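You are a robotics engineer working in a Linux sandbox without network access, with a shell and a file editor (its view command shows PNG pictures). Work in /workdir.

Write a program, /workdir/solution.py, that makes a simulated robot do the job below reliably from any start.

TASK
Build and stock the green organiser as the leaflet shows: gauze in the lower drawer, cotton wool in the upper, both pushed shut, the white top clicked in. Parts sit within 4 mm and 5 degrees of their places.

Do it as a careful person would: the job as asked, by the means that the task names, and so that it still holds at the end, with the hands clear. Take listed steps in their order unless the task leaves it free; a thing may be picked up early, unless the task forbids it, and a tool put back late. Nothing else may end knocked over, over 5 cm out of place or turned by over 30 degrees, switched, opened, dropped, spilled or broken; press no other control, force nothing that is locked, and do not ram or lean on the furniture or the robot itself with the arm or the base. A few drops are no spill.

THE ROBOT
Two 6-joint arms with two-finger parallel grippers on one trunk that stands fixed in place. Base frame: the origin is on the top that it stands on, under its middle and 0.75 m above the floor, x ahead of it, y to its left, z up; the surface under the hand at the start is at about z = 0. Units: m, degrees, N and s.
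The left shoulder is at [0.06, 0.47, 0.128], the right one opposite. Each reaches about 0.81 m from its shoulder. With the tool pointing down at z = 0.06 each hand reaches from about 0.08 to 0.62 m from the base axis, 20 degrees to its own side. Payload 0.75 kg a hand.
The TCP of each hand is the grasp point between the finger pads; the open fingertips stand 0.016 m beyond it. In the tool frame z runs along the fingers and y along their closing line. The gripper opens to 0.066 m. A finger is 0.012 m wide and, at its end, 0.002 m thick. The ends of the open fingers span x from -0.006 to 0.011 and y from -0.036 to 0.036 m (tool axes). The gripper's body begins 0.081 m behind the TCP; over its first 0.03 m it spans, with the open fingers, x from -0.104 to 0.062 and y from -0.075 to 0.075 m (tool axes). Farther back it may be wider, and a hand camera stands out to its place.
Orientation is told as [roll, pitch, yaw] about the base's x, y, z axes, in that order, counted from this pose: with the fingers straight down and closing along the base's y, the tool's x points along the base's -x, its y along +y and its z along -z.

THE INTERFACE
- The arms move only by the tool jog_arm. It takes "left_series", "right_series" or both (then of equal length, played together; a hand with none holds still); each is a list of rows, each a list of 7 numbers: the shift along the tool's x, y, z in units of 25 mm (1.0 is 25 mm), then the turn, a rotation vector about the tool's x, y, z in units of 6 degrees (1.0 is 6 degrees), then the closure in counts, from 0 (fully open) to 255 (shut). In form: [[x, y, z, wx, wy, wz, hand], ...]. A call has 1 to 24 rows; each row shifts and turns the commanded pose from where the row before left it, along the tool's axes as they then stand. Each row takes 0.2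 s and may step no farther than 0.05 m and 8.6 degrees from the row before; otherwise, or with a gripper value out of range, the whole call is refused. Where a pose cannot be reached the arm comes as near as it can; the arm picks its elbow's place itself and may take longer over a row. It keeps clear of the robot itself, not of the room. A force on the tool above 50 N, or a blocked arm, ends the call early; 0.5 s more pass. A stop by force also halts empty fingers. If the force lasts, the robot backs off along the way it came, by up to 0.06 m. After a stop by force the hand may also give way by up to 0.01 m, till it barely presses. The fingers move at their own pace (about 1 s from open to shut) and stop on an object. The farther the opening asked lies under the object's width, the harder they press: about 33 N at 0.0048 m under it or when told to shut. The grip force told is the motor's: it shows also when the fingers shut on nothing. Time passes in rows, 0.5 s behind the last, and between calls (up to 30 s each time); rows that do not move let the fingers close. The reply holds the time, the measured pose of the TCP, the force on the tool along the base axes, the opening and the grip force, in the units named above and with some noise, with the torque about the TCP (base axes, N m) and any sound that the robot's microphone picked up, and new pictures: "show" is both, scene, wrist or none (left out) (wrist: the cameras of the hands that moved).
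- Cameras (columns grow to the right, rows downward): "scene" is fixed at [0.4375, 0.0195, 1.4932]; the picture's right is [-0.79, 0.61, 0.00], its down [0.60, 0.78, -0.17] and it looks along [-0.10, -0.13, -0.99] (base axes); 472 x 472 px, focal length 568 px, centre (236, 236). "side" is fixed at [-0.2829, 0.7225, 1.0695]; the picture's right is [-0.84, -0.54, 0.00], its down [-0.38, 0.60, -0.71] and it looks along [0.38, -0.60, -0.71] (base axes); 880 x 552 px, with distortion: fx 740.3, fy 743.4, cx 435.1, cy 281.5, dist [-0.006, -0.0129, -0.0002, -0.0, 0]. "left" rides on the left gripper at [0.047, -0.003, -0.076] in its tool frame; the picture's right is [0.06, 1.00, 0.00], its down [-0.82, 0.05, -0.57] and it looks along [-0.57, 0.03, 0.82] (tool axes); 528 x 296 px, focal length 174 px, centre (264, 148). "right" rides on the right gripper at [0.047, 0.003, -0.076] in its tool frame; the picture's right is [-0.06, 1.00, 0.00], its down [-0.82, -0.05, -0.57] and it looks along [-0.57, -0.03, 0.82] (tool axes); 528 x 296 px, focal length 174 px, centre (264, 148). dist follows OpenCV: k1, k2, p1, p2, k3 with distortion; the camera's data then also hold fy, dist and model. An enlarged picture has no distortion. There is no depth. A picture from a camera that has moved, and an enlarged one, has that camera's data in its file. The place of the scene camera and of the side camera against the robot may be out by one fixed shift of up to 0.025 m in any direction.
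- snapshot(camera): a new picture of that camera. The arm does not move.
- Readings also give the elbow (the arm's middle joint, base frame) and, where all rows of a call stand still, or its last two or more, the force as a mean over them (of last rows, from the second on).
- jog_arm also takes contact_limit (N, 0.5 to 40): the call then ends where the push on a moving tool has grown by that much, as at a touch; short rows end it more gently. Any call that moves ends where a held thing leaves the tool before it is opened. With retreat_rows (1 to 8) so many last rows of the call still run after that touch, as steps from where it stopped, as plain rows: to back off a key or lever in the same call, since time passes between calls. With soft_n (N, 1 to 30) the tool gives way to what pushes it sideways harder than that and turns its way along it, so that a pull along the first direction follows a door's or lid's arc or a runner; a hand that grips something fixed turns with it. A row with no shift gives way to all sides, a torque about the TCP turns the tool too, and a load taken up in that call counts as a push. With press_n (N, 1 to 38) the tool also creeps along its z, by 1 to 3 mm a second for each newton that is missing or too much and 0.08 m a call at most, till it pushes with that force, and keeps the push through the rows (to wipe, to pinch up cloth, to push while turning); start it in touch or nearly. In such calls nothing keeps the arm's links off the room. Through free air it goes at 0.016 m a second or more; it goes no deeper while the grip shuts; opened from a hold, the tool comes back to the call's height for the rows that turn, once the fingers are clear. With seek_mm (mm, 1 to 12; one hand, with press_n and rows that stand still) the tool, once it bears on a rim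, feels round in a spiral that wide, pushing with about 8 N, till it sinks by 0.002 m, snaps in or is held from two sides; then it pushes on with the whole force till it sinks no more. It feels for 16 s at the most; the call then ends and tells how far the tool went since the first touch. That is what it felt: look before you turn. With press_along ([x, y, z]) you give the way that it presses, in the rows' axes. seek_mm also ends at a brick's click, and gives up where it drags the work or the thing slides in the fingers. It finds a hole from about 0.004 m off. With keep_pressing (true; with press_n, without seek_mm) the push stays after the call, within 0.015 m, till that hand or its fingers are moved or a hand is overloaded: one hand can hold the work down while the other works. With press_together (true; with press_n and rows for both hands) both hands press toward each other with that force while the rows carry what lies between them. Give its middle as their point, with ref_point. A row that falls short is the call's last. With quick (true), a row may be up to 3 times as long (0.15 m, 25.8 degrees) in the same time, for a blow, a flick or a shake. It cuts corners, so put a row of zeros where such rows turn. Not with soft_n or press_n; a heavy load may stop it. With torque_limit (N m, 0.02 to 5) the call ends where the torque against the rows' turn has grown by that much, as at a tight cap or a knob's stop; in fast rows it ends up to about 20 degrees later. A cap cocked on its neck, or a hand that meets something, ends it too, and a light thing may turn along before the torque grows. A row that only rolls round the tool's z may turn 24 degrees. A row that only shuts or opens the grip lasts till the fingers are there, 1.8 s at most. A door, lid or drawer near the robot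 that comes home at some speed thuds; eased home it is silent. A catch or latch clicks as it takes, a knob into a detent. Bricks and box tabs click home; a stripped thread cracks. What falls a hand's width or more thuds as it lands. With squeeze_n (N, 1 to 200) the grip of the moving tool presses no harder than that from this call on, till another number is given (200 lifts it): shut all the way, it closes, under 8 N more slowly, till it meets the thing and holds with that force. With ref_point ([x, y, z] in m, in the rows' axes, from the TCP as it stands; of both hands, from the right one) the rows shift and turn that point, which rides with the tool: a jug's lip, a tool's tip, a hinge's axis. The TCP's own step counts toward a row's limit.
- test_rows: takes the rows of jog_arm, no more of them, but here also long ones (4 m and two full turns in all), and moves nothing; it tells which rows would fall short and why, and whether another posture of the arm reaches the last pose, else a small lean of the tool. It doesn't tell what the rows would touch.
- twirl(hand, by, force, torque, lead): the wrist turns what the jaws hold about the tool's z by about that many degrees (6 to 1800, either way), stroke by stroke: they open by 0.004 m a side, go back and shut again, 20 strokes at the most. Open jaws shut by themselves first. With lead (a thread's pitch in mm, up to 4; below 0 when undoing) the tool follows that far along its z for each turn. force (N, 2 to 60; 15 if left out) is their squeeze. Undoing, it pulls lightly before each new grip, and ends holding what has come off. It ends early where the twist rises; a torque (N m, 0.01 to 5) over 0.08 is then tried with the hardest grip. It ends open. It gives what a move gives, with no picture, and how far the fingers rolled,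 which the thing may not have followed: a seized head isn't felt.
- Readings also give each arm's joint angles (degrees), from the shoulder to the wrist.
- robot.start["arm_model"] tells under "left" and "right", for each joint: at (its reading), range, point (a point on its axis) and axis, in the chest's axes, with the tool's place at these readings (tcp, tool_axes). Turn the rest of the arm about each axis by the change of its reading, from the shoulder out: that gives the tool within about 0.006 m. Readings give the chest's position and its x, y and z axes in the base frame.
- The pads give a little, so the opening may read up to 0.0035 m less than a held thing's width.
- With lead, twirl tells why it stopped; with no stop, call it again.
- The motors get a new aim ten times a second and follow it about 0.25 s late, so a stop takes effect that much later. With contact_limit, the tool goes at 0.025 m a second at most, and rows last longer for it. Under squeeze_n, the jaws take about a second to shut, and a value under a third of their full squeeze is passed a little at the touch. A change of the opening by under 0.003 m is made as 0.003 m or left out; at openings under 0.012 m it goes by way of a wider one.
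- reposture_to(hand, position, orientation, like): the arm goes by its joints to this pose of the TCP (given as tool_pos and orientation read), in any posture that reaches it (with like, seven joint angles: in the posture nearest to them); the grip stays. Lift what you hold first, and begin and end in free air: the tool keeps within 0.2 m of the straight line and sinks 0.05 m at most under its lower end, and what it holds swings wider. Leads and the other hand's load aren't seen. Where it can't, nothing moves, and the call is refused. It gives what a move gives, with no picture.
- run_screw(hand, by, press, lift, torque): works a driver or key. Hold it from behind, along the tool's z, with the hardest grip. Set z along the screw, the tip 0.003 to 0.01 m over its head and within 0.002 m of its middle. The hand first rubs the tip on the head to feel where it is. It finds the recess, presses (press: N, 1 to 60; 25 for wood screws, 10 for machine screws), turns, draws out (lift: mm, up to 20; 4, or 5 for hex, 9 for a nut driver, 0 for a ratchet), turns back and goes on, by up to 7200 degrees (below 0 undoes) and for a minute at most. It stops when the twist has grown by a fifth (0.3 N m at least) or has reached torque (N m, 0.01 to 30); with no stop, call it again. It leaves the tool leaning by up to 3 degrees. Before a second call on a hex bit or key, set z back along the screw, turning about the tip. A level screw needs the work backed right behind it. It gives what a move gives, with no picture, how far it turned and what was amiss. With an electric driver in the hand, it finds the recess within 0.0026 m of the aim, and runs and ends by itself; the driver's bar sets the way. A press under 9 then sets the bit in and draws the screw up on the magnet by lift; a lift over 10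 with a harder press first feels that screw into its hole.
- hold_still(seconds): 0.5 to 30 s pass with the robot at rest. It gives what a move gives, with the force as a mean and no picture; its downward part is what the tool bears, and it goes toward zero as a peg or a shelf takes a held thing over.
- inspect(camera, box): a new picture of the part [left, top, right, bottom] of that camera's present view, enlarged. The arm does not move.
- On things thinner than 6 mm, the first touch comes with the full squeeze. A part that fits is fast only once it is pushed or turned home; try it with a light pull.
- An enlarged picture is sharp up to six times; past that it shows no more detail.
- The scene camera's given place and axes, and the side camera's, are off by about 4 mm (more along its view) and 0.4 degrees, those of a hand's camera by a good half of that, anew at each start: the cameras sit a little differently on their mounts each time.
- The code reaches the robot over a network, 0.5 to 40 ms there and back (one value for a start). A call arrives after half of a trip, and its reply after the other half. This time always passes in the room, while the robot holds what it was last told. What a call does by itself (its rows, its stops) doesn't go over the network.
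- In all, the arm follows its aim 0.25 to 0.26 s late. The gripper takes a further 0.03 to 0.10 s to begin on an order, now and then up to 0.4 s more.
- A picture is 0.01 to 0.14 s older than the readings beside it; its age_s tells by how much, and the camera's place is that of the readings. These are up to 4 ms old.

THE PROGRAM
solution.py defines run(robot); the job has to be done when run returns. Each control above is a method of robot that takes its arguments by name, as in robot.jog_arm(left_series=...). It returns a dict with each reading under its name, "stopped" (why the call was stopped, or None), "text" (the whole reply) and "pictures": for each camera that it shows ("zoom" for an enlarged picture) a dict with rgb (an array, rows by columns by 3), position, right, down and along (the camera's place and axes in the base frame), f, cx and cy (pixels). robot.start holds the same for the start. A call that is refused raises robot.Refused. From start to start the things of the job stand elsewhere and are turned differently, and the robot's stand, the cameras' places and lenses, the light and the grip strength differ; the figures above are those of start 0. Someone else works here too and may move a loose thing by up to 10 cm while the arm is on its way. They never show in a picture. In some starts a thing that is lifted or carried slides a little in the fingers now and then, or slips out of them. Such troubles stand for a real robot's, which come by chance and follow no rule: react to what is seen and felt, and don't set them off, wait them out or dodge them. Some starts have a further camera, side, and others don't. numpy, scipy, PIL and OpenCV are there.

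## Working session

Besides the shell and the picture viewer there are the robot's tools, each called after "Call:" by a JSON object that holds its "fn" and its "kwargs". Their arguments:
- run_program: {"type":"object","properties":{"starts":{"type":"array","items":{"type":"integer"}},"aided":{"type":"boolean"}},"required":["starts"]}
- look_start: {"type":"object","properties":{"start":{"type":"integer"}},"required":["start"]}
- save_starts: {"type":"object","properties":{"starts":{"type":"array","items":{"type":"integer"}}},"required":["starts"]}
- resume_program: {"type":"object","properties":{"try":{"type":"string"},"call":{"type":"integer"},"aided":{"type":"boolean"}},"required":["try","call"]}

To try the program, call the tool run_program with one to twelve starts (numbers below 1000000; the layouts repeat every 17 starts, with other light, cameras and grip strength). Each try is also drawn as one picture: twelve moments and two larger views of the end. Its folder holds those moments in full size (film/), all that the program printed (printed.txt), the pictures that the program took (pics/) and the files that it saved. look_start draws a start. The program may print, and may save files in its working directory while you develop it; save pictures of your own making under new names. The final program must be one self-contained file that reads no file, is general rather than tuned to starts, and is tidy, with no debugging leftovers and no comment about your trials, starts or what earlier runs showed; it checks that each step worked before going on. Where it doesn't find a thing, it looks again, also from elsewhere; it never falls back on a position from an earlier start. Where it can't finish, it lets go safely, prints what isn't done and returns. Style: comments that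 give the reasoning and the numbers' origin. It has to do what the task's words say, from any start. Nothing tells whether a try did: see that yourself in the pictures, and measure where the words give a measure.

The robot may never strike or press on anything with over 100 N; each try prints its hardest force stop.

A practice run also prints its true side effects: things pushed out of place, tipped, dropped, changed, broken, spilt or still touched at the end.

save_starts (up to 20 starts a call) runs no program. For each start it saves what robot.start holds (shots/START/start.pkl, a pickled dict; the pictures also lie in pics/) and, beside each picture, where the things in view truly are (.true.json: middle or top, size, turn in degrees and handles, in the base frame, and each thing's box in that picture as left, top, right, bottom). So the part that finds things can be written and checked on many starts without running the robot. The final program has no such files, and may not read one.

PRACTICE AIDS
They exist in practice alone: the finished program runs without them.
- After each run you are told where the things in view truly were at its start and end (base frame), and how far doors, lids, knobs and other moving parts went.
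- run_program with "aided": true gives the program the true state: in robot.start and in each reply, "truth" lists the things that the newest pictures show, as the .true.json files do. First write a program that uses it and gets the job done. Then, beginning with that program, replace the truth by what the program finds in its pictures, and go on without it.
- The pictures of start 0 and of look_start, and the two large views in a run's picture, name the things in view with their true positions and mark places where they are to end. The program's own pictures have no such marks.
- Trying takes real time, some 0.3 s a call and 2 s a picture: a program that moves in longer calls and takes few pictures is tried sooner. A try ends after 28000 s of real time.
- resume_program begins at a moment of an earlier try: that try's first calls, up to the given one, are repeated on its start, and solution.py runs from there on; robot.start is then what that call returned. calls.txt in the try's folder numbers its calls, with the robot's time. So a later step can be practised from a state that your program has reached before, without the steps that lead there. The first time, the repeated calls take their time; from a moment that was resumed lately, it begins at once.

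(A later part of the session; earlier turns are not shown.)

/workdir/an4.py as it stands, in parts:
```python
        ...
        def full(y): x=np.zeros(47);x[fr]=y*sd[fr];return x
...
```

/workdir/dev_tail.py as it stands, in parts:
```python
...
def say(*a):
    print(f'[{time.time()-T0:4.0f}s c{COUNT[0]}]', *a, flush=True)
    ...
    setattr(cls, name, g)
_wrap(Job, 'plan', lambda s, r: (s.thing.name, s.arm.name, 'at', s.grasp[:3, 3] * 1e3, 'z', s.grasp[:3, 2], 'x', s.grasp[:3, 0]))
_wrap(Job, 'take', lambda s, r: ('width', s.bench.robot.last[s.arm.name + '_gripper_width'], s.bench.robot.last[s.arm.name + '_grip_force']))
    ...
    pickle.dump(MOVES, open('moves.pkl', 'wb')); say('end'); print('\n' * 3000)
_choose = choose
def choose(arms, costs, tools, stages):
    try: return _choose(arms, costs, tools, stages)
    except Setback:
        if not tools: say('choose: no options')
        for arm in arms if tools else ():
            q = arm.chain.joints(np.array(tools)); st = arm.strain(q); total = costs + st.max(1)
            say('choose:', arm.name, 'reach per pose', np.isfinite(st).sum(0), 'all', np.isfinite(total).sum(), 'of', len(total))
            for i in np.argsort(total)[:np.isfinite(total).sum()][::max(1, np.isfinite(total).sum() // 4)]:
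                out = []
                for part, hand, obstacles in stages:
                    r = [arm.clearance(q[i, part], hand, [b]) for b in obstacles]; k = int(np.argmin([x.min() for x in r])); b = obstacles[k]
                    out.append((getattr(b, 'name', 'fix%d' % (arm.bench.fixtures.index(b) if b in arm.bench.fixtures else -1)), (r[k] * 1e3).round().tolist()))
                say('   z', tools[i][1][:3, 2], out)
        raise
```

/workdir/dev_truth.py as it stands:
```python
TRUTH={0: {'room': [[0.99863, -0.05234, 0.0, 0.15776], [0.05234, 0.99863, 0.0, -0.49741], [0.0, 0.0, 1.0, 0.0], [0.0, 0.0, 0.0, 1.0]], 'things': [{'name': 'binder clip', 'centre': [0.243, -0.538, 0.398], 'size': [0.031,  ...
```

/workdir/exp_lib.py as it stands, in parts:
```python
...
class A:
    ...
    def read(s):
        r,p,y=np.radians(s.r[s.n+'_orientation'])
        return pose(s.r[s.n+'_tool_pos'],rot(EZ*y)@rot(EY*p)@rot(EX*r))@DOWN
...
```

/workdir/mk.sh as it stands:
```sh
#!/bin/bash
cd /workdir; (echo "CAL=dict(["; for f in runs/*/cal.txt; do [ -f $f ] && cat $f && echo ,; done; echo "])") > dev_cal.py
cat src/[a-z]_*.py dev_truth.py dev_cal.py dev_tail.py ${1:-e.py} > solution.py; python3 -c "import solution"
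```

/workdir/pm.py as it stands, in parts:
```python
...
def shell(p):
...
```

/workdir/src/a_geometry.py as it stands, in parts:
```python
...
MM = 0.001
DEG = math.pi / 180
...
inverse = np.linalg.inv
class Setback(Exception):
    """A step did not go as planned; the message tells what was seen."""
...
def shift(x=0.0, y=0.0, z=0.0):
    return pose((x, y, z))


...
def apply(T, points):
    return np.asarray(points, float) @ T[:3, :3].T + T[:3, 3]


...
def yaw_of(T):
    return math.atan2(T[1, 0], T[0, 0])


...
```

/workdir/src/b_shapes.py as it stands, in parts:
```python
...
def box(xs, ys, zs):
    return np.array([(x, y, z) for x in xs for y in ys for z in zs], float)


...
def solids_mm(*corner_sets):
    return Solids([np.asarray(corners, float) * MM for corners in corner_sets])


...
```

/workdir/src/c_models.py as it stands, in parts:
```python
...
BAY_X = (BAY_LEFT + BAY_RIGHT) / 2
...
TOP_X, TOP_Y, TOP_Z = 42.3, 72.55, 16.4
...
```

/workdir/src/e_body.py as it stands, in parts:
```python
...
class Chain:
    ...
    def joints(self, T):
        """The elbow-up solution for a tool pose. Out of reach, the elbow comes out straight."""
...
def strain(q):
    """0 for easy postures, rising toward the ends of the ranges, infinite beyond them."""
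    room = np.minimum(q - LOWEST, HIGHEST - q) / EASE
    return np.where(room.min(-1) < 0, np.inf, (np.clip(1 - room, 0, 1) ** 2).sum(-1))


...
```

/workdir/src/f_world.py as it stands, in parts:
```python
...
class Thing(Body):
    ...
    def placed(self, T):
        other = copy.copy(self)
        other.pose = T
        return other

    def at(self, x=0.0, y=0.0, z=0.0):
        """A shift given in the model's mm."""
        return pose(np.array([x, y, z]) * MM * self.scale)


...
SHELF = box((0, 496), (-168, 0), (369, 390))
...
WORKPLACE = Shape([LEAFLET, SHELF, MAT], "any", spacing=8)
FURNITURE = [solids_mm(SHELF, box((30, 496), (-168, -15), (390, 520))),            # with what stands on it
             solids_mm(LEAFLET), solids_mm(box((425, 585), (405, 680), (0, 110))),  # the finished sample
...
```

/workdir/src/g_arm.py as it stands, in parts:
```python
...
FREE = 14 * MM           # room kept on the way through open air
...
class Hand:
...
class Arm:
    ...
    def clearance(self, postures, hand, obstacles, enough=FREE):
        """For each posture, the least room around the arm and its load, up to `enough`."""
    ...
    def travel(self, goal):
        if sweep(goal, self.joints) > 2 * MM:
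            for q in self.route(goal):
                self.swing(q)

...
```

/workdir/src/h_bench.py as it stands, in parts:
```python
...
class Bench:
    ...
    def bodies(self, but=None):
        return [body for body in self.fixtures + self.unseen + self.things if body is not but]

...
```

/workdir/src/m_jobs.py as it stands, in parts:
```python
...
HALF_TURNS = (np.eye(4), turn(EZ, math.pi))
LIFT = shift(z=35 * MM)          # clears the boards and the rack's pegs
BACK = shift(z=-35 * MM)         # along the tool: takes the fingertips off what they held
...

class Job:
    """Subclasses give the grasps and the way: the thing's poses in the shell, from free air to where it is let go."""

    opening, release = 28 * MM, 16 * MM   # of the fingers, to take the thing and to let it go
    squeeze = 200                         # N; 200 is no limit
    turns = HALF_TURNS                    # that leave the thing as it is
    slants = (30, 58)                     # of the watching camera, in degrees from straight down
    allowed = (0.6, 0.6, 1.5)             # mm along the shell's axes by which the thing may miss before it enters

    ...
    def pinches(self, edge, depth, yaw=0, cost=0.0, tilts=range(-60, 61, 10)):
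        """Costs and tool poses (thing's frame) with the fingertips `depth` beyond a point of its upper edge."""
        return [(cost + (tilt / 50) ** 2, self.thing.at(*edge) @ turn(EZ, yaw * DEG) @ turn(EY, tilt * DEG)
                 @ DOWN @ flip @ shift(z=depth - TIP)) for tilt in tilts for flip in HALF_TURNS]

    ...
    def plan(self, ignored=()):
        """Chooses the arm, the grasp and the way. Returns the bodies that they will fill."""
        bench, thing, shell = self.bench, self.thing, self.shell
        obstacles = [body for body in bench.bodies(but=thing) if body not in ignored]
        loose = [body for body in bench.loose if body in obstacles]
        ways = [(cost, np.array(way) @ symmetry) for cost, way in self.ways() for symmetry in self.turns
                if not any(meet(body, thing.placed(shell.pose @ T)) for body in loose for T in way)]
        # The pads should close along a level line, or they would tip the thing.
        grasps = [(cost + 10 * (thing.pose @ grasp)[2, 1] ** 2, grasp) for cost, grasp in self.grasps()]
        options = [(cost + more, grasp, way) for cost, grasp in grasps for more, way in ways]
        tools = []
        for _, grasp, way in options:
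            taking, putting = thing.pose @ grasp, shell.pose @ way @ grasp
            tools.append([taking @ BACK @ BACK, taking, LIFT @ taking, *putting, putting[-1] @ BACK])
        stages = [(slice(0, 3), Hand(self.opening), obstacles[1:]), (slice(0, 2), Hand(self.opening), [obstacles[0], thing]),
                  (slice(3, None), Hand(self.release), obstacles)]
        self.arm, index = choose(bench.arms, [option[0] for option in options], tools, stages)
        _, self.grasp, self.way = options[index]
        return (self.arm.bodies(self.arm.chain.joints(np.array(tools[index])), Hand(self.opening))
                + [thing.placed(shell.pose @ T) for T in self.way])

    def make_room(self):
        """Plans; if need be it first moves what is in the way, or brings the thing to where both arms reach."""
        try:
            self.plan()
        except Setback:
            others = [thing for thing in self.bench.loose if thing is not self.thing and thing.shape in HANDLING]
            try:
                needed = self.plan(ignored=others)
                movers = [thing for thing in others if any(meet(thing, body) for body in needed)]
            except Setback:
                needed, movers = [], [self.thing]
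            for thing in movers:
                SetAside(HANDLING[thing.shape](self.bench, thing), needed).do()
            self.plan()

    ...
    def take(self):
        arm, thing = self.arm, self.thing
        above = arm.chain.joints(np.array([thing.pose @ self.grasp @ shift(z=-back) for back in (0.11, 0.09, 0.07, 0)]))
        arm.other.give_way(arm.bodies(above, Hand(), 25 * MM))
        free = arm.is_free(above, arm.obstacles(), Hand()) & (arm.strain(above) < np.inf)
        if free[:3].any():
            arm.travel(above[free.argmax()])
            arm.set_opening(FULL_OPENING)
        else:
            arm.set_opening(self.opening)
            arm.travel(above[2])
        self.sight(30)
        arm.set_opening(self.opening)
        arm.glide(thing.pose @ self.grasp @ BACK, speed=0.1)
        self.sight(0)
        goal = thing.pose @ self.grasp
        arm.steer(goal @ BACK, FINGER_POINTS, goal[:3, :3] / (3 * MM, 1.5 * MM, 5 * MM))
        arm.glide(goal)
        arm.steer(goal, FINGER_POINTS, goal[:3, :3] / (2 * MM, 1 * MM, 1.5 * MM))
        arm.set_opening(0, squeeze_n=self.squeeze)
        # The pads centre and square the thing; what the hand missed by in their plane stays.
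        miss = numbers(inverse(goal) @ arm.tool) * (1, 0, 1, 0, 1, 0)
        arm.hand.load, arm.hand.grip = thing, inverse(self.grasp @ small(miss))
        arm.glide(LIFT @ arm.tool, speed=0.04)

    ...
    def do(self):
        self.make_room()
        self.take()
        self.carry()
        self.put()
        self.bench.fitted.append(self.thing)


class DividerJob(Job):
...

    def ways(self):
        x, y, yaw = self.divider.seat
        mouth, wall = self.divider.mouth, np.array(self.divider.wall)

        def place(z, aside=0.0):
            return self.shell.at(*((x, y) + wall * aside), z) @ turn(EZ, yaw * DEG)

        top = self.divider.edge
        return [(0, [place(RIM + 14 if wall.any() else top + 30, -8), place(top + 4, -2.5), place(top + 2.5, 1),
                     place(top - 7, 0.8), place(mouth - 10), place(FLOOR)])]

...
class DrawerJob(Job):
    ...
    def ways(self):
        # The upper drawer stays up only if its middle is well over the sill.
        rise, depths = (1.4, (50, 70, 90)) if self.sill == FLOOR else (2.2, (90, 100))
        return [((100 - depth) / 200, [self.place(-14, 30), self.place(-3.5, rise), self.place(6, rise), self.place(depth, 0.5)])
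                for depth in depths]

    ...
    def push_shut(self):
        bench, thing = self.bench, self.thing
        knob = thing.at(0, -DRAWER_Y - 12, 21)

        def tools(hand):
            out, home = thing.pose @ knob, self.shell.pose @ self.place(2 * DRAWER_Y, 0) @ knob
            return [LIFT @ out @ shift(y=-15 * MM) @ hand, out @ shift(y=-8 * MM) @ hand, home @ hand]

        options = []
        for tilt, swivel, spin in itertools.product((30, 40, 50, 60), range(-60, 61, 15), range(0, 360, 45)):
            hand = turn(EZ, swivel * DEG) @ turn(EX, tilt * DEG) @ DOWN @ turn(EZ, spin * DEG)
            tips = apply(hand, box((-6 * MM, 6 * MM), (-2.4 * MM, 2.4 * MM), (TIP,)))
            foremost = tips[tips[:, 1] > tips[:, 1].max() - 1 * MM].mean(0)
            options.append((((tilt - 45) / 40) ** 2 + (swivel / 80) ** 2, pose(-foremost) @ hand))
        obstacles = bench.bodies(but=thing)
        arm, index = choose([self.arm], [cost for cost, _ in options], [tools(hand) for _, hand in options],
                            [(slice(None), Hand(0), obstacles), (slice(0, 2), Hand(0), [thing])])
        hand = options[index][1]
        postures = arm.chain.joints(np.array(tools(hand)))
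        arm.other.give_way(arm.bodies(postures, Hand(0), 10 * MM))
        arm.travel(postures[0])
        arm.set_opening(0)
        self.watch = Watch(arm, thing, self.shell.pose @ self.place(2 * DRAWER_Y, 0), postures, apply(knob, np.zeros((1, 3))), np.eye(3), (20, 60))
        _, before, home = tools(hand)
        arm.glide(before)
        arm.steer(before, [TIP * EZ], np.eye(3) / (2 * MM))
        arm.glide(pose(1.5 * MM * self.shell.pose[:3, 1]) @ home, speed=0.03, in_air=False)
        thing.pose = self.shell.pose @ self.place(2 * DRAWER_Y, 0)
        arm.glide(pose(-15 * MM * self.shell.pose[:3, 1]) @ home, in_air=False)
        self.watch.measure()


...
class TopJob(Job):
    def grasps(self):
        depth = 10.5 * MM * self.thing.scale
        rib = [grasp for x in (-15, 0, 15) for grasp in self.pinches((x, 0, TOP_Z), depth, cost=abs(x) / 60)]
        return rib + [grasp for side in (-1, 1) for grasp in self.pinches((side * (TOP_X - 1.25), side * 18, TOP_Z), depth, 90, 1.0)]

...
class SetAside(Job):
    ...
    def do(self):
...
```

```bash
cd /workdir && cat > an15.py <<'EOF'
exec(open('dev.py').read());exec(open('dev_truth.py').read())
for L,d in TRUTH.items():
    R=inverse(np.array(d['room']))
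    for t in d['things']:
        if t['centre'][2]>.3: print(t['name'],apply(R,t['centre']).round(3)*1e3,t['size'],t['yaw'])
EOF
python3 an15.py | sort | awk '{k=$1$2; if(c[k]++<3) print}'; cat > an15.py <<'EOF'
exec(open('dev.py').read());exec(open('dev_truth.py').read())
for L,d in TRUTH.items():
    R=inverse(np.array(d['room']));print(L,'shoulder',apply(R,(.06,-.47,0))[:2]*1e3,end=' ')
    for t in d['things']:
        if t['name'] in('organiser top','surgical spirit bottle','tall short divider'): print(t['name'][:10],apply(R,t['centre']).round(3)*1e3,round(t['yaw']+yaw_of(R)/DEG),end=' ')
    print()
EOF
python3 an15.py; python3 - <<'EOF'
import cv2,numpy as np
ims=[]
for s in (0,1,3,8):
    im=cv2.imread(sorted(__import__('glob').glob(f'/workdir/shots/{s}/pics/*scene.png'))[0]);ims.append(cv2.resize((255*(im/255)**.7).astype('u1'),None,fx=1.5,fy=1.5,interpolation=cv2.INTER_CUBIC))
cv2.imwrite('/workdir/v/a.png',np.vstack([np.hstack(ims[:2]),np.hstack(ims[2:])]))
EOF
```

```text
binder clip [ 83. -45. 397.] [0.03, 0.045, 0.016] -7.0
binder clip [ 83. -45. 397.] [0.03, 0.046, 0.016] -5.0
binder clip [ 83. -45. 397.] [0.03, 0.046, 0.016] -9.0
glue stick [  59. -126.  441.] [0.023, 0.023, 0.102] 180.0
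glue stick [  59. -127.  437.] [0.025, 0.024, 0.094] -175.0
glue stick [  60. -126.  436.] [0.024, 0.023, 0.093] -177.0
makeup brush [378. -47. 407.] [0.185, 0.034, 0.034] 1.0
muscle gel tube [ 140. -129.  447.] [0.039, 0.025, 0.113] 176.0
muscle gel tube [ 140. -129.  450.] [0.038, 0.025, 0.12] 177.0
muscle gel tube [ 140. -130.  444.] [0.043, 0.028, 0.11] -179.0
oil dropper bottle [ 211. -131.  433.] [0.034, 0.034, 0.085] -175.0
0 shoulder [-96.19  32.49] organiser  [276.  -9.  16.] -9 surgical s [ 69. 415.  56.] 5 tall short [61. 39. 39.] -89 
1 shoulder [-133.02  -20.66] organiser  [244.  33.  16.] -163 surgical s [ 83. -43.  56.] 153 tall short [26. 39. 38.] -93 
2 shoulder [-183.96    1.45] organiser  [-154.  203.    8.] -20 surgical s [ 274. -107.   17.] 12 tall short [ 81. -20.  39.] -80 
3 shoulder [-166.9   -20.51] organiser  [258.   2.  18.] 150 surgical s [150. 186.  71.] 2 tall short [15. 12. 43.] -95 
4 shoulder [-130.89   -9.52] organiser  [250.  80.  16.] 76 surgical s [274. 203.  64.] 1 tall short [31. 29. 39.] -88 
5 shoulder [-210.07  -25.02] organiser  [275. -14.  17.] 8 surgical s [361. 446.  58.] 72 tall short [30. -2. 40.] -85 
6 shoulder [-185.17  -38.27] organiser  [251.   4.  18.] 164 surgical s [324. 281.  61.] 148 tall short [31. 16. 43.] -98 
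7 shoulder [-136.83  -36.33] organiser  [268. -18.  17.] -174 surgical s [-62. 139.  58.] -50 tall short [52. 20. 40.] -93 
8 shoulder [-134.78   -6.38] organiser  [218. -24.  15.] -103 surgical s [184. 159.  65.] 152 tall short [12. 70. 41.] -100 
9 shoulder [-115.62  -19.36] organiser  [241. -10.  17.] -9 surgical s [385. 556.  58.] 107 tall short [39. -7. 40.] -84 
10 shoulder [-172.79   29.73] organiser  [261.  50.  17.] 8 surgical s [317. 400.  56.] -110 tall short [ 70. -18.  39.] -82 
11 shoulder [-125.7    -6.63] organiser  [262.  63.  19.] 32 surgical s [288. 200.  72.] -84 tall short [14. 30. 43.] -93 
12 shoulder [-117.67   -8.49] organiser  [-128.  241.    8.] 175 surgical s [ 11. 440.  56.] -28 tall short [50. 36. 39.] -96 
13 shoulder [-196.09  -36.93] organiser  [245.  21.  17.] -186 surgical s [ 63. 245.  59.] 1 tall short [-1. 12. 41.] -99 
14 shoulder [-133.   52.] organiser  [232.  72.  17.] -30 surgical s [ 31. 279.  58.] 149 tall short [15. 26. 40.] -103 
15 shoulder [-169.73   46.48] organiser  [288.  95.  18.] 7 surgical s [ -3. 136.  62.] 34 tall short [46. 13. 43.] -93 
16 shoulder [-108.    -19.65] organiser  [272. -25.  19.] 28 surgical s [-76. 155.  63.] 67 tall short [31. 17. 44.] -95 
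```

View /workdir/v/a.png

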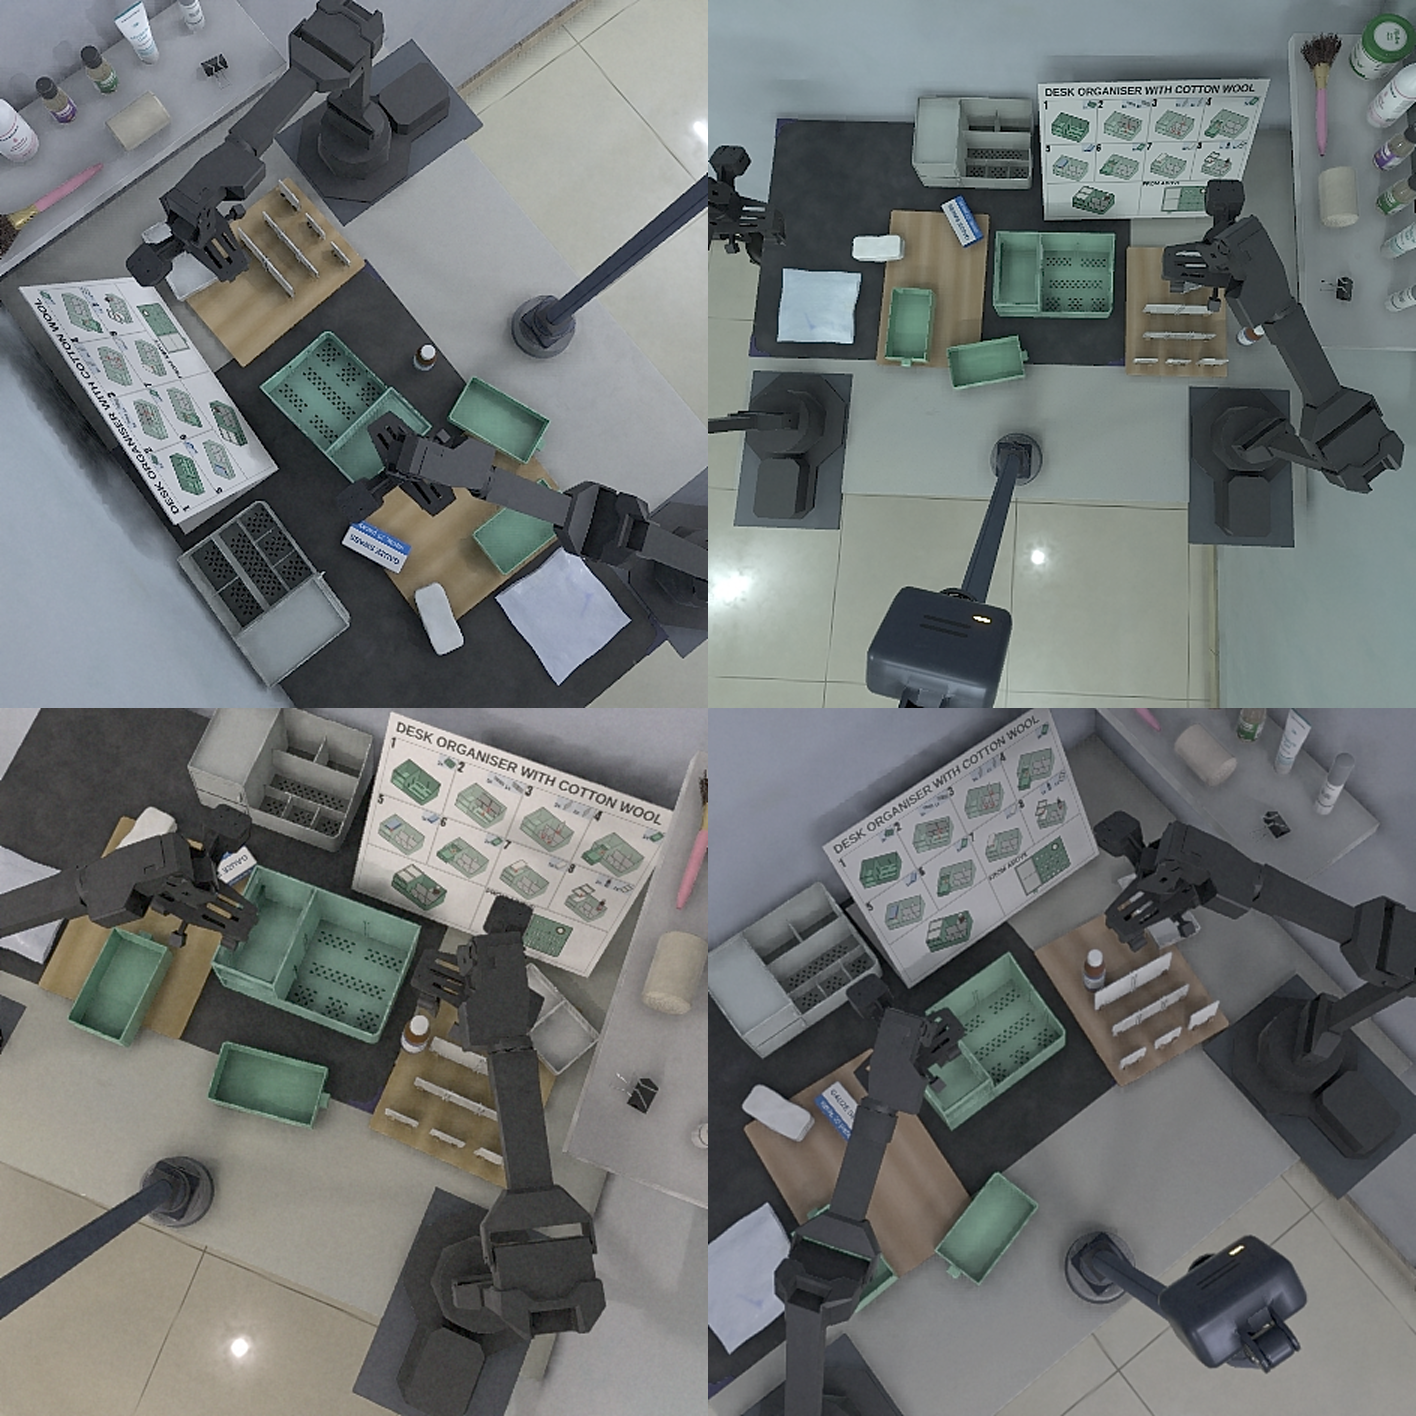

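```bash
cd /workdir && cat > ed.py <<'EOF'
def sub(f,a,b,n=1):
    s=open(f).read();assert a in s,(f,a);open(f,'w').write(s.replace(a,b,n))
def cut(f,a,b,new):
    s=open(f).read();i=s.index(a);k=s.index(b,i) if b else len(s);open(f,'w').write(s[:i]+new+s[k:])
import glob
A,B,C,D,E,F,G,H,I=(glob.glob(f'/workdir/src/{c}_*.py')[0] for c in 'abcdefghi');M='/workdir/src/m_jobs.py';T='/workdir/dev_tail.py'
K='/workdir/src/k_survey.py';N='/workdir/src/n_parts.py';Z='/workdir/src/z_main.py'
EOF
python3 - <<'EOF'
from ed import *
cut(M,'def choose(','class Job:','''def rate(arm, costs, tools, stages, enough=40):
    """Adds to each option's cost the strain and the tightness of its row of tool poses; infinite if it won't do.
    A stage is a slice of the rows, with the hand and the obstacles that it has to clear there.
    The options are tried in the order of their promise, till enough good ones are found."""
    rated = np.full(len(costs), np.inf)
    if not len(costs):
        return rated
    q = arm.chain.joints(np.array(tools))
    promise = costs + arm.strain(q).max(1)
    promise[np.abs(np.diff(q, axis=1)).max((1, 2)) > 60 * DEG] = np.inf
    order = np.argsort(promise)[:np.isfinite(promise).sum()]
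    for first in range(0, len(order), 30):
        if np.isfinite(rated).sum() < enough:
            batch = order[first:first + 30]
            rated[batch] = promise[batch]
            for part, hand, obstacles in stages:
                room = arm.clearance(q[batch, part].reshape(-1, 6), hand, obstacles).reshape(len(batch), -1).min(1)
                rated[batch] += np.where(room < 0.8 * MM, np.inf, 2 * (1 - room / FREE) ** 2)
    return rated


def cheapest(options):
    """The rest of the option whose first item, its cost, is least."""
    cost, *rest = min(options, key=lambda option: option[0], default=[np.inf])
    if cost == np.inf:
        raise Setback("no arm can get there")
    return rest


''')
cut(M,'        options = [(cost + more, grasp, way) for','    def make_room','''        options = []
        for arm in bench.arms:
            costs = rate(arm, [cost for cost, _ in grasps], [self.taking(grasp) for _, grasp in grasps],
                         [(slice(3), Hand(self.opening), obstacles[1:]), (slice(2), Hand(self.opening), [obstacles[0], thing])], 150)
            pairs = [(cost + more, grasp, way) for cost, (_, grasp) in zip(costs, grasps) if cost < np.inf for more, way in ways]
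            costs = rate(arm, [pair[0] for pair in pairs], [self.putting(*pair[1:]) for pair in pairs],
                         [(slice(None), Hand(self.release), obstacles)], 80)
            options += [(cost, arm, *pair[1:]) for cost, pair in zip(costs, pairs)]
        self.arm, self.grasp, self.way = cheapest(options)
        postures = self.arm.chain.joints(np.array(self.taking(self.grasp) + self.putting(self.grasp, self.way)))
        return self.arm.bodies(postures, Hand(self.opening)) + [thing.placed(shell.pose @ T) for T in self.way]

    def taking(self, grasp):
        tool = self.thing.pose @ grasp
        return [tool @ BACK, tool, LIFT @ tool]

    def putting(self, grasp, way):
        tools = self.shell.pose @ way @ grasp
        return [*tools, tools[-1] @ BACK]

''')
sub(M,'LIFT = shift(z=35 * MM) ','LIFT = shift(z=26 * MM) ')
sub(M,'for back in (0.11, 0.09, 0.07, 0)]','for back in (0.11, 0.085, 0.06, 0.035, 0)]')
sub(M,'arm.travel(above[2])','arm.travel(above[3])')
cut(M,'        obstacles = bench.bodies(but=thing)\n        arm, index','        postures = arm.chain.joints(np.array(tools(hand)))','''        costs, hands = zip(*options)
        stages = [(slice(3), Hand(0), bench.bodies(but=thing)), (slice(2), Hand(0), [thing])]
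        hand, = cheapest(zip(rate(arm, costs, [tools(hand) for hand in hands], stages), hands))
''')
sub(M,'''        bench, thing = self.bench, self.thing
        knob''','''        bench, arm, thing = self.bench, self.arm, self.thing
        knob''')
cut(M,'        rib = [grasp for','    def ways(self):\n        return [(0, [self.shell.at(BAY_X, 0, z)','''        spots = [(x, 0, 0) for x in (-22, 0, 22)]
        spots += [(side * (TOP_X - 1.25), y, 90) for side in (-1, 1) for y in (-52, -22, 22, 52)]
        spots += [(x, side * (TOP_Y - 1.25), 0) for side in (-1, 1) for x in (-22, 0, 22)]
        return [grasp for x, y, yaw in spots
                for grasp in self.pinches((x, y, TOP_Z), depth, yaw, math.hypot(x, y) / 50, range(-60, 61, 6))]

''')
sub(F,'''solids_mm(SHELF, box((30, 496), (-168, -15), (390, 520))),            # with what stands on it''','''solids_mm(SHELF, box((35, 496), (-168, -90), (390, 520)), box((55, 496), (-90, -15), (390, 440))),''')
cut(T,'_choose = choose',None,'''_rate = rate
def rate(arm, costs, tools, stages, *a):
    r = _rate(arm, costs, tools, stages, *a)
    if len(r) and os.environ.get('WHY'):
        q = arm.chain.joints(np.array(tools)); st = arm.strain(q); total = costs + st.max(1)
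        say('rate:', arm.name, 'reach per pose', np.isfinite(st).sum(0), 'all', np.isfinite(total).sum(), 'of', len(total), 'good', np.isfinite(r).sum(), 'best', r.min())
        for i in np.argsort(total)[:np.isfinite(total).sum()][::max(1, np.isfinite(total).sum() // 4)] if r.min() == np.inf else [r.argmin()]:
            out = []
            for part, hand, obstacles in stages:
                c = [arm.clearance(q[i, part], hand, [b]) for b in obstacles]; k = int(np.argmin([x.min() for x in c])); b = obstacles[k]
                out.append((getattr(b, 'name', 'fix%d' % (arm.bench.fixtures.index(b) if b in arm.bench.fixtures else -1)), (c[k] * 1e3).round().tolist()))
            say('   z', tools[i][1][:3, 2], out)
    return r
_cheapest = cheapest
def cheapest(options):
    options = list(options); COST[:] = [round(float(min([o[0] for o in options], default=np.inf)), 2)]; return _cheapest(options)
COST = []
''')
sub(T,"(s.thing.name, s.arm.name, 'at', s.grasp[:3, 3] * 1e3, 'z', s.grasp[:3, 2], 'x', s.grasp[:3, 0])","f'{type(s).__name__} {s.thing.name} {s.arm.name} cost {COST} at {s.grasp[:3, 3] * 1e3} z {s.grasp[:3, 2]} x {s.grasp[:3, 0]} end {s.way[-1][:3, 3] * 1e3 / s.thing.scale}'")
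EOF
./mk.sh && (timeout -s INT 550 python3 fake.py 0 1 2 3 4 5 6 7 > /tmp/a.txt 2>&1 & timeout -s INT 550 python3 fake.py 8 9 10 11 12 13 14 15 16 > /tmp/b.txt 2>&1; wait); cat /tmp/a.txt /tmp/b.txt | grep 'layout\|SETB\|FAIL\|Aside\|TopJ\|BottleJ\|robot time' | cut -c1-250
```

```text
=== layout 0
[  31s c187] plan SetAside bottle right cost [0.11] at [  0.    0.  110.1] z [ 0.  0. -1.] x [-0.5  -0.87  0.  ] end [  22.87 -189.19    0.  ] 1.1s
[  60s c353] plan BottleJob bottle right cost [0.24] at [ -1.81   0.   109.87] z [ 0.26  0.   -0.97] x [-0.97  0.   -0.26] end [81.6  46.86  2.2 ] 0.7s
[  64s c379] plan TopJob top right cost [4.56] at [-41.91  26.38  20.28] z [-0.   -0.74 -0.67] x [-0.   -0.67  0.74] end [-74.35   0.    93.6 ] 1.9s
robot time 571 cpu 68
=== layout 1
[  53s c325] plan BottleJob bottle right cost [1.07] at [  2.47  -4.29 107.63] z [-0.35  0.61 -0.71] x [-0.35  0.61  0.71] end [81.6  46.86  2.2 ] 0.7s
[  57s c352] plan TopJob top right cost [5.07] at [ 41.73 -26.98  19.34] z [ 0.    0.87 -0.5 ] x [-0.   -0.5  -0.87] end [-74.35   0.    93.6 ] 2.2s
robot time 547 cpu 61
=== layout 2
[  44s c324] SETBACK bottle no arm can get there [('do', 1432), ('make_room', 1341), ('do', 1618), ('g', 1719), ('plan', 1317), ('cheapest', 1745), ('cheapest', 1273)]
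[  45s c324] plan TopJob top right cost [2.08] at [-2.15  0.   21.57] z [ 0.41  0.   -0.91] x [-0.91  0.   -0.41] end [-74.35   0.    93.6 ] 0.6s
robot time 504 cpu 50
=== layout 3
[  47s c327] plan BottleJob bottle right cost [0.6] at [ -3.5    0.   120.53] z [ 0.5   0.   -0.87] x [-0.87  0.   -0.5 ] end [81.6  46.86  2.2 ] 0.7s
[  52s c353] plan TopJob top right cost [6.2] at [ 3.32 80.81 21.  ] z [-0.81  0.   -0.59] x [ 0.59  0.   -0.81] end [-74.35   0.    93.6 ] 2.2s
robot time 528 cpu 55
=== layout 4
[  24s c123] SETBACK right short divider no free way for the right arm [('do', 1433), ('g', 1719), ('take', 1360), ('travel', 991), ('route', 987)]
[  55s c300] plan BottleJob bottle right cost [0.58] at [ -1.75   3.03 109.59] z [ 0.25 -0.43 -0.87] x [-0.43  0.75 -0.5 ] end [81.6  46.86  2.2 ] 0.6s
[  60s c329] plan TopJob top right cost [2.45] at [ 3.89  0.   20.31] z [-0.74  0.   -0.67] x [ 0.67  0.   -0.74] end [-74.35   0.    93.6 ] 2.2s
[  66s c342] SETBACK top no free way for the right arm [('do', 1434), ('carry', 1395), ('travel', 991), ('route', 987)]
FAIL Setback('no free way for the right arm') [('main', 1753), ('do', 1434), ('carry', 1395), ('travel', 991), ('route', 987)]
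robot time 487 cpu 66
=== layout 5
[  47s c324] plan BottleJob bottle right cost [3.64] at [ -3.03   5.25 108.29] z [ 0.43 -0.75 -0.5 ] x [-0.25  0.43 -0.87] end [81.6  46.86  2.2 ] 0.2s
[  51s c351] plan TopJob top right cost [4.84] at [-42.59  27.25  19.57] z [-0.   -0.87 -0.5 ] x [-0.    0.5  -0.87] end [-74.35   0.    93.6 ] 1.3s
robot time 526 cpu 54
=== layout 6
[  29s c185] plan SetAside drawer left cost [0.33] at [-45.39  -8.28  35.71] z [-0.   -0.34 -0.94] x [-0.   -0.94  0.34] end [  98.04 -245.87   -0.  ] 0.8s
[  31s c203] plan SetAside gauze right cost [1.78] at [ 0.    0.   25.06] z [ 0.  0. -1.] x [-0. -1.  0.] end [ 198.93 -127.9    -0.  ] 0.8s
[  55s c364] plan BottleJob bottle right cost [0.73] at [  3.03   1.75 118.  ] z [-0.43 -0.25 -0.87] x [-0.75 -0.43  0.5 ] end [81.6  46.86  2.2 ] 0.4s
[  59s c390] plan TopJob top right cost [4.45] at [27.3   0.   21.42] z [-0.67  0.   -0.74] x [ 0.74  0.   -0.67] end [-74.35   0.    93.6 ] 1.6s
[  64s c404] SETBACK top no free way for the right arm [('do', 1434), ('carry', 1395), ('travel', 991), ('route', 987)]
FAIL Setback('no free way for the right arm') [('main', 1753), ('do', 1434), ('carry', 1395), ('travel', 991), ('route', 987)]
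robot time 564 cpu 64
=== layout 7
FAIL KeyError(<solution.Shape object at 0x7fac4c75a250>) [('main', 1753), ('do', 1432), ('make_room', 1341)]
robot time 45 cpu 6
=== layout 8
[  44s c330] plan BottleJob bottle right cost [0.24] at [  1.57   0.91 109.44] z [-0.22 -0.13 -0.97] x [ 0.84  0.48 -0.26] end [81.6  46.86  2.2 ] 0.6s
[  50s c359] plan TopJob top right cost [5.63] at [ 41.73 -55.03  21.54] z [ 0.    0.41 -0.91] x [-0.   -0.91 -0.41] end [-74.35   0.    93.6 ] 1.8s
[  56s c360] SETBACK top no free way for the right arm [('do', 1433), ('g', 1719), ('take', 1364), ('travel', 991), ('route', 987)]
robot time 504 cpu 56
=== layout 9
[  52s c336] plan SetAside bottle left cost [1.04] at [  2.47   4.29 111.42] z [-0.35 -0.61 -0.71] x [-0.35 -0.61  0.71] end [ -10.59 -230.26    0.  ] 0.4s
[  53s c354] plan BottleJob bottle right cost [1.98] at [  0.     0.   113.47] z [ 0.  0. -1.] x [ 0.87 -0.5   0.  ] end [81.6  46.86  2.2 ] 0.6s
[  62s c381] SETBACK top no arm can get there [('do', 1432), ('make_room', 1341), ('do', 1618), ('g', 1719), ('plan', 1317), ('cheapest', 1745), ('cheapest', 1273)]
robot time 558 cpu 62
=== layout 10
[  44s c328] plan BottleJob bottle right cost [0.62] at [  1.75  -3.03 108.75] z [-0.25  0.43 -0.87] x [ 0.43 -0.75 -0.5 ] end [81.6  46.86  2.2 ] 0.7s
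[  48s c353] plan TopJob top right cost [3.92] at [-41.73  24.53  21.54] z [-0.   -0.41 -0.91] x [-0.   -0.91  0.41] end [-74.35   0.    93.6 ] 1.7s
robot time 526 cpu 52
=== layout 11
[  27s c147] SETBACK tall short divider no free way for the right arm [('do', 1433), ('g', 1719), ('take', 1364), ('travel', 991), ('route', 987)]
[  50s c293] plan BottleJob bottle right cost [0.6] at [ -3.03  -1.75 120.11] z [ 0.43  0.25 -0.87] x [-0.75 -0.43 -0.5 ] end [81.6  46.86  2.2 ] 0.9s
[  55s c320] plan TopJob top right cost [4.52] at [-46.35  28.19  20.95] z [-0.   -0.81 -0.59] x [-0.    0.59 -0.81] end [-74.35   0.    93.6 ] 2.3s
robot time 493 cpu 60
=== layout 12
[  31s c199] plan SetAside bottle right cost [0.11] at [  0.     0.   109.68] z [ 0.  0. -1.] x [ 0.5  -0.87  0.  ] end [  15.11 -247.63    0.  ] 0.8s
[  59s c371] plan BottleJob bottle right cost [0.91] at [  0.     0.   109.68] z [ 0.  0. -1.] x [-0.87 -0.5   0.  ] end [81.6  46.86  2.2 ] 0.7s
[  62s c397] plan TopJob top right cost [1.77] at [ 1.65  0.   21.74] z [-0.31  0.   -0.95] x [ 0.95  0.   -0.31] end [-74.35   0.    93.6 ] 0.7s
robot time 636 cpu 65
=== layout 13
[  42s c315] plan BottleJob bottle right cost [0.6] at [ -3.03   1.75 113.8 ] z [ 0.43 -0.25 -0.87] x [-0.75  0.43 -0.5 ] end [81.6  46.86  2.2 ] 0.8s
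[  46s c343] plan TopJob top right cost [3.5] at [ 3.57  0.   20.71] z [-0.74  0.   -0.67] x [ 0.67  0.   -0.74] end [-74.35   0.    93.6 ] 1.7s
robot time 504 cpu 50
=== layout 14
[  33s c231] SETBACK gauze no arm can get there [('do', 1432), ('make_room', 1341), ('do', 1618), ('g', 1719), ('plan', 1317), ('cheapest', 1745), ('cheapest', 1273)]
[  44s c295] plan BottleJob bottle right cost [0.16] at [  0.     0.   113.47] z [ 0.  0. -1.] x [-0.  1.  0.] end [81.6  46.86  2.2 ] 0.3s
[  47s c321] plan TopJob top right cost [1.92] at [-1.52  0.   21.98] z [ 0.31  0.   -0.95] x [-0.95  0.   -0.31] end [-74.35   0.    93.6 ] 0.8s
robot time 475 cpu 50
=== layout 15
[  32s c229] SETBACK gauze no arm can get there [('do', 1432), ('make_room', 1341), ('do', 1618), ('g', 1719), ('plan', 1317), ('cheapest', 1745), ('cheapest', 1273)]
[  40s c301] plan BottleJob bottle right cost [0.31] at [  1.81   0.   119.97] z [-0.26  0.   -0.97] x [-0.97  0.    0.26] end [81.6  46.86  2.2 ] 0.2s
[  42s c330] plan TopJob top right cost [3.04] at [-0.88  0.   22.52] z [ 0.21  0.   -0.98] x [-0.98  0.   -0.21] end [-74.35   0.    93.6 ] 1.0s
robot time 516 cpu 45
=== layout 16
[  15s c101] SETBACK left short divider no free way for the right arm [('do', 1433), ('g', 1719), ('take', 1360), ('travel', 991), ('route', 987)]
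[  18s c101] SETBACK right short divider no free way for the right arm [('do', 1433), ('g', 1719), ('take', 1360), ('travel', 991), ('route', 987)]
[  22s c113] SETBACK tall short divider no free way for the right arm [('do', 1434), ('carry', 1395), ('travel', 991), ('route', 987)]
FAIL Setback('no free way for the right arm') [('main', 1753), ('do', 1434), ('carry', 1395), ('travel', 991), ('route', 987)]
robot time 165 cpu 22
```

Call:
{"fn": "run_program", "kwargs": {"starts": [12,13]}}

```text
start 12: the program ran to its end; ended at 273 s after 141 calls; force stops 0; side effects: tidy drawer a is still touched; picture: runs/015_start12/film.png
truly, at the start (base frame, m): green organiser shell middle [0.408, -0.106, 0.049], turned -104.0 degrees; tall long divider middle [0.346, -0.375, 0.04], turned -97.0 degrees; low long divider middle [0.292, -0.368, 0.029], turned -97.0 degrees; tall short divider middle [0.228, -0.428, 0.037], turned -97.0 degrees; low short divider middle [0.245, -0.292, 0.027], turned -97.0 degrees; low short divider middle [0.237, -0.36, 0.027], turned -97.0 degrees; surgical spirit bottle middle [0.196, -0.024, 0.054], turned -29.0 degrees; green drawer middle [0.282, 0.255, 0.027], turned -94.0 degrees; green drawer middle [0.171, 0.136, 0.026], turned 79.0 degrees; gauze pack middle [0.525, 0.095, 0.016], turned 127.0 degrees; folded cotton wool middle [0.529, 0.26, 0.019], turned 60.0 degrees; organiser top middle [0.054, -0.22, 0.006], turned 174.0 degrees; drawer board middle [0.355, 0.185, 0.002], turned -94.0 degrees; binder clip middle [0.26, -0.51, 0.396], turned -13.0 degrees; binder clip jaw middle [0.258, -0.517, 0.405], turned to -0.0 degrees (shut 0.0, open 40.0); divider board middle [0.351, -0.376, 0.009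], turned -97.0 degrees
truly, at the end (base frame, m): green organiser shell middle [0.448, -0.119, 0.049], turned -108.0 degrees; tall long divider middle [0.346, -0.375, 0.04], turned -97.0 degrees; low long divider middle [0.292, -0.368, 0.029], turned -97.0 degrees; tall short divider middle [0.228, -0.428, 0.037], turned -97.0 degrees; low short divider middle [0.245, -0.292, 0.027], turned -97.0 degrees; low short divider middle [0.237, -0.36, 0.027], turned -97.0 degrees; surgical spirit bottle middle [0.161, -0.057, 0.054], turned -117.0 degrees; green drawer middle [0.258, 0.007, 0.094], turned -104.0 degrees; green drawer middle [0.315, -0.009, 0.018], turned -105.0 degrees; gauze pack middle [0.525, 0.095, 0.016], turned 127.0 degrees; folded cotton wool middle [0.529, 0.26, 0.019], turned 60.0 degrees; organiser top middle [0.054, -0.22, 0.006], turned 174.0 degrees; drawer board middle [0.355, 0.185, 0.002], turned -94.0 degrees; divider board middle [0.351, -0.376, 0.009], turned -97.0 degrees; clear tape middle [0.351, 0.349, 0.007]; white plastic pouch middle [0.355, 0.416, 0.004]
truly, parts that move: binder clip jaw turns from 0 (shut) to 40 (open) degrees: -0 at the start, -0 to -0 on the way, -0 at the end; upper organiser drawer slides from 0 (shut) to 124 (open) mm: -0 at the start, -0 to -0 on the way, -0 at the end; lower organiser drawer slides from 0 (shut) to 124 (open) mm: 1.4 at the start, 1.4 to 1.4 on the way, 1.4 at the end

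start 13: the program ran to its end; ended at 168 s after 78 calls; force stops 0; side effects: tidy drawer b is still touched; picture: runs/015_start13/film.png
truly, at the start (base frame, m): green organiser shell middle [0.408, -0.037, 0.047], turned -76.0 degrees; tall long divider middle [0.366, -0.331, 0.038], turned -92.0 degrees; low long divider middle [0.309, -0.329, 0.026], turned -92.0 degrees; tall short divider middle [0.248, -0.398, 0.035], turned -92.0 degrees; low short divider middle [0.253, -0.254, 0.024], turned -92.0 degrees; low short divider middle [0.25, -0.325, 0.024], turned -92.0 degrees; surgical spirit bottle middle [0.283, -0.159, 0.053], turned 8.0 degrees; green drawer middle [0.241, 0.324, 0.024], turned 105.0 degrees; green drawer middle [0.172, 0.183, 0.023], turned -91.0 degrees; gauze pack middle [0.39, 0.186, 0.014], turned 66.0 degrees; folded cotton wool middle [0.519, 0.232, 0.016], turned 147.0 degrees; organiser top middle [0.491, -0.359, 0.011], turned -179.0 degrees; binder clip middle [0.338, -0.444, 0.391], turned -5.0 degrees; binder clip jaw middle [0.337, -0.451, 0.399], turned to -0.0 degrees (shut 0.0, open 40.0); divider board middle [0.372, -0.331, 0.005], turned -92.0 degrees; drawer board middle [0.346, 0.268, -0.002], turned -84.0 degrees
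truly, at the end (base frame, m): green organiser shell middle [0.384, -0.019, 0.047], turned -75.0 degrees; tall long divider middle [0.366, -0.331, 0.038], turned -92.0 degrees; low long divider middle [0.309, -0.329, 0.026], turned -92.0 degrees; tall short divider middle [0.248, -0.398, 0.035], turned -92.0 degrees; low short divider middle [0.253, -0.254, 0.024], turned -92.0 degrees; low short divider middle [0.25, -0.325, 0.024], turned -92.0 degrees; surgical spirit bottle middle [0.283, -0.159, 0.053], turned 8.0 degrees; green drawer middle [0.241, 0.324, 0.024], turned 105.0 degrees; green drawer middle [0.211, -0.005, 0.05], turned -76.0 degrees; gauze pack middle [0.39, 0.186, 0.014], turned 66.0 degrees; folded cotton wool middle [0.519, 0.232, 0.016], turned 147.0 degrees; organiser top middle [0.491, -0.359, 0.011], turned -179.0 degrees; divider board middle [0.372, -0.331, 0.005], turned -92.0 degrees; organiser leaflet middle [0.685, -0.182, 0.128], turned -83.0 degrees; binder clip middle [0.338, -0.444, 0.391], turned -5.0 degrees; binder clip jaw middle [0.337, -0.451, 0.399], turned to -0.0 degrees (shut 0.0, open 40.0)
truly, parts that move: binder clip jaw turns from 0 (shut) to 40 (open) degrees: -0 at the start, -0 to -0 on the way, -0 at the end; upper organiser drawer slides from 0 (shut) to 124 (open) mm: -0 at the start, -0 to -0 on the way, -0 at the end; lower organiser drawer slides from 0 (shut) to 124 (open) mm: 1.4 at the start, 1.4 to 1.4 on the way, 1.4 at the end
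```

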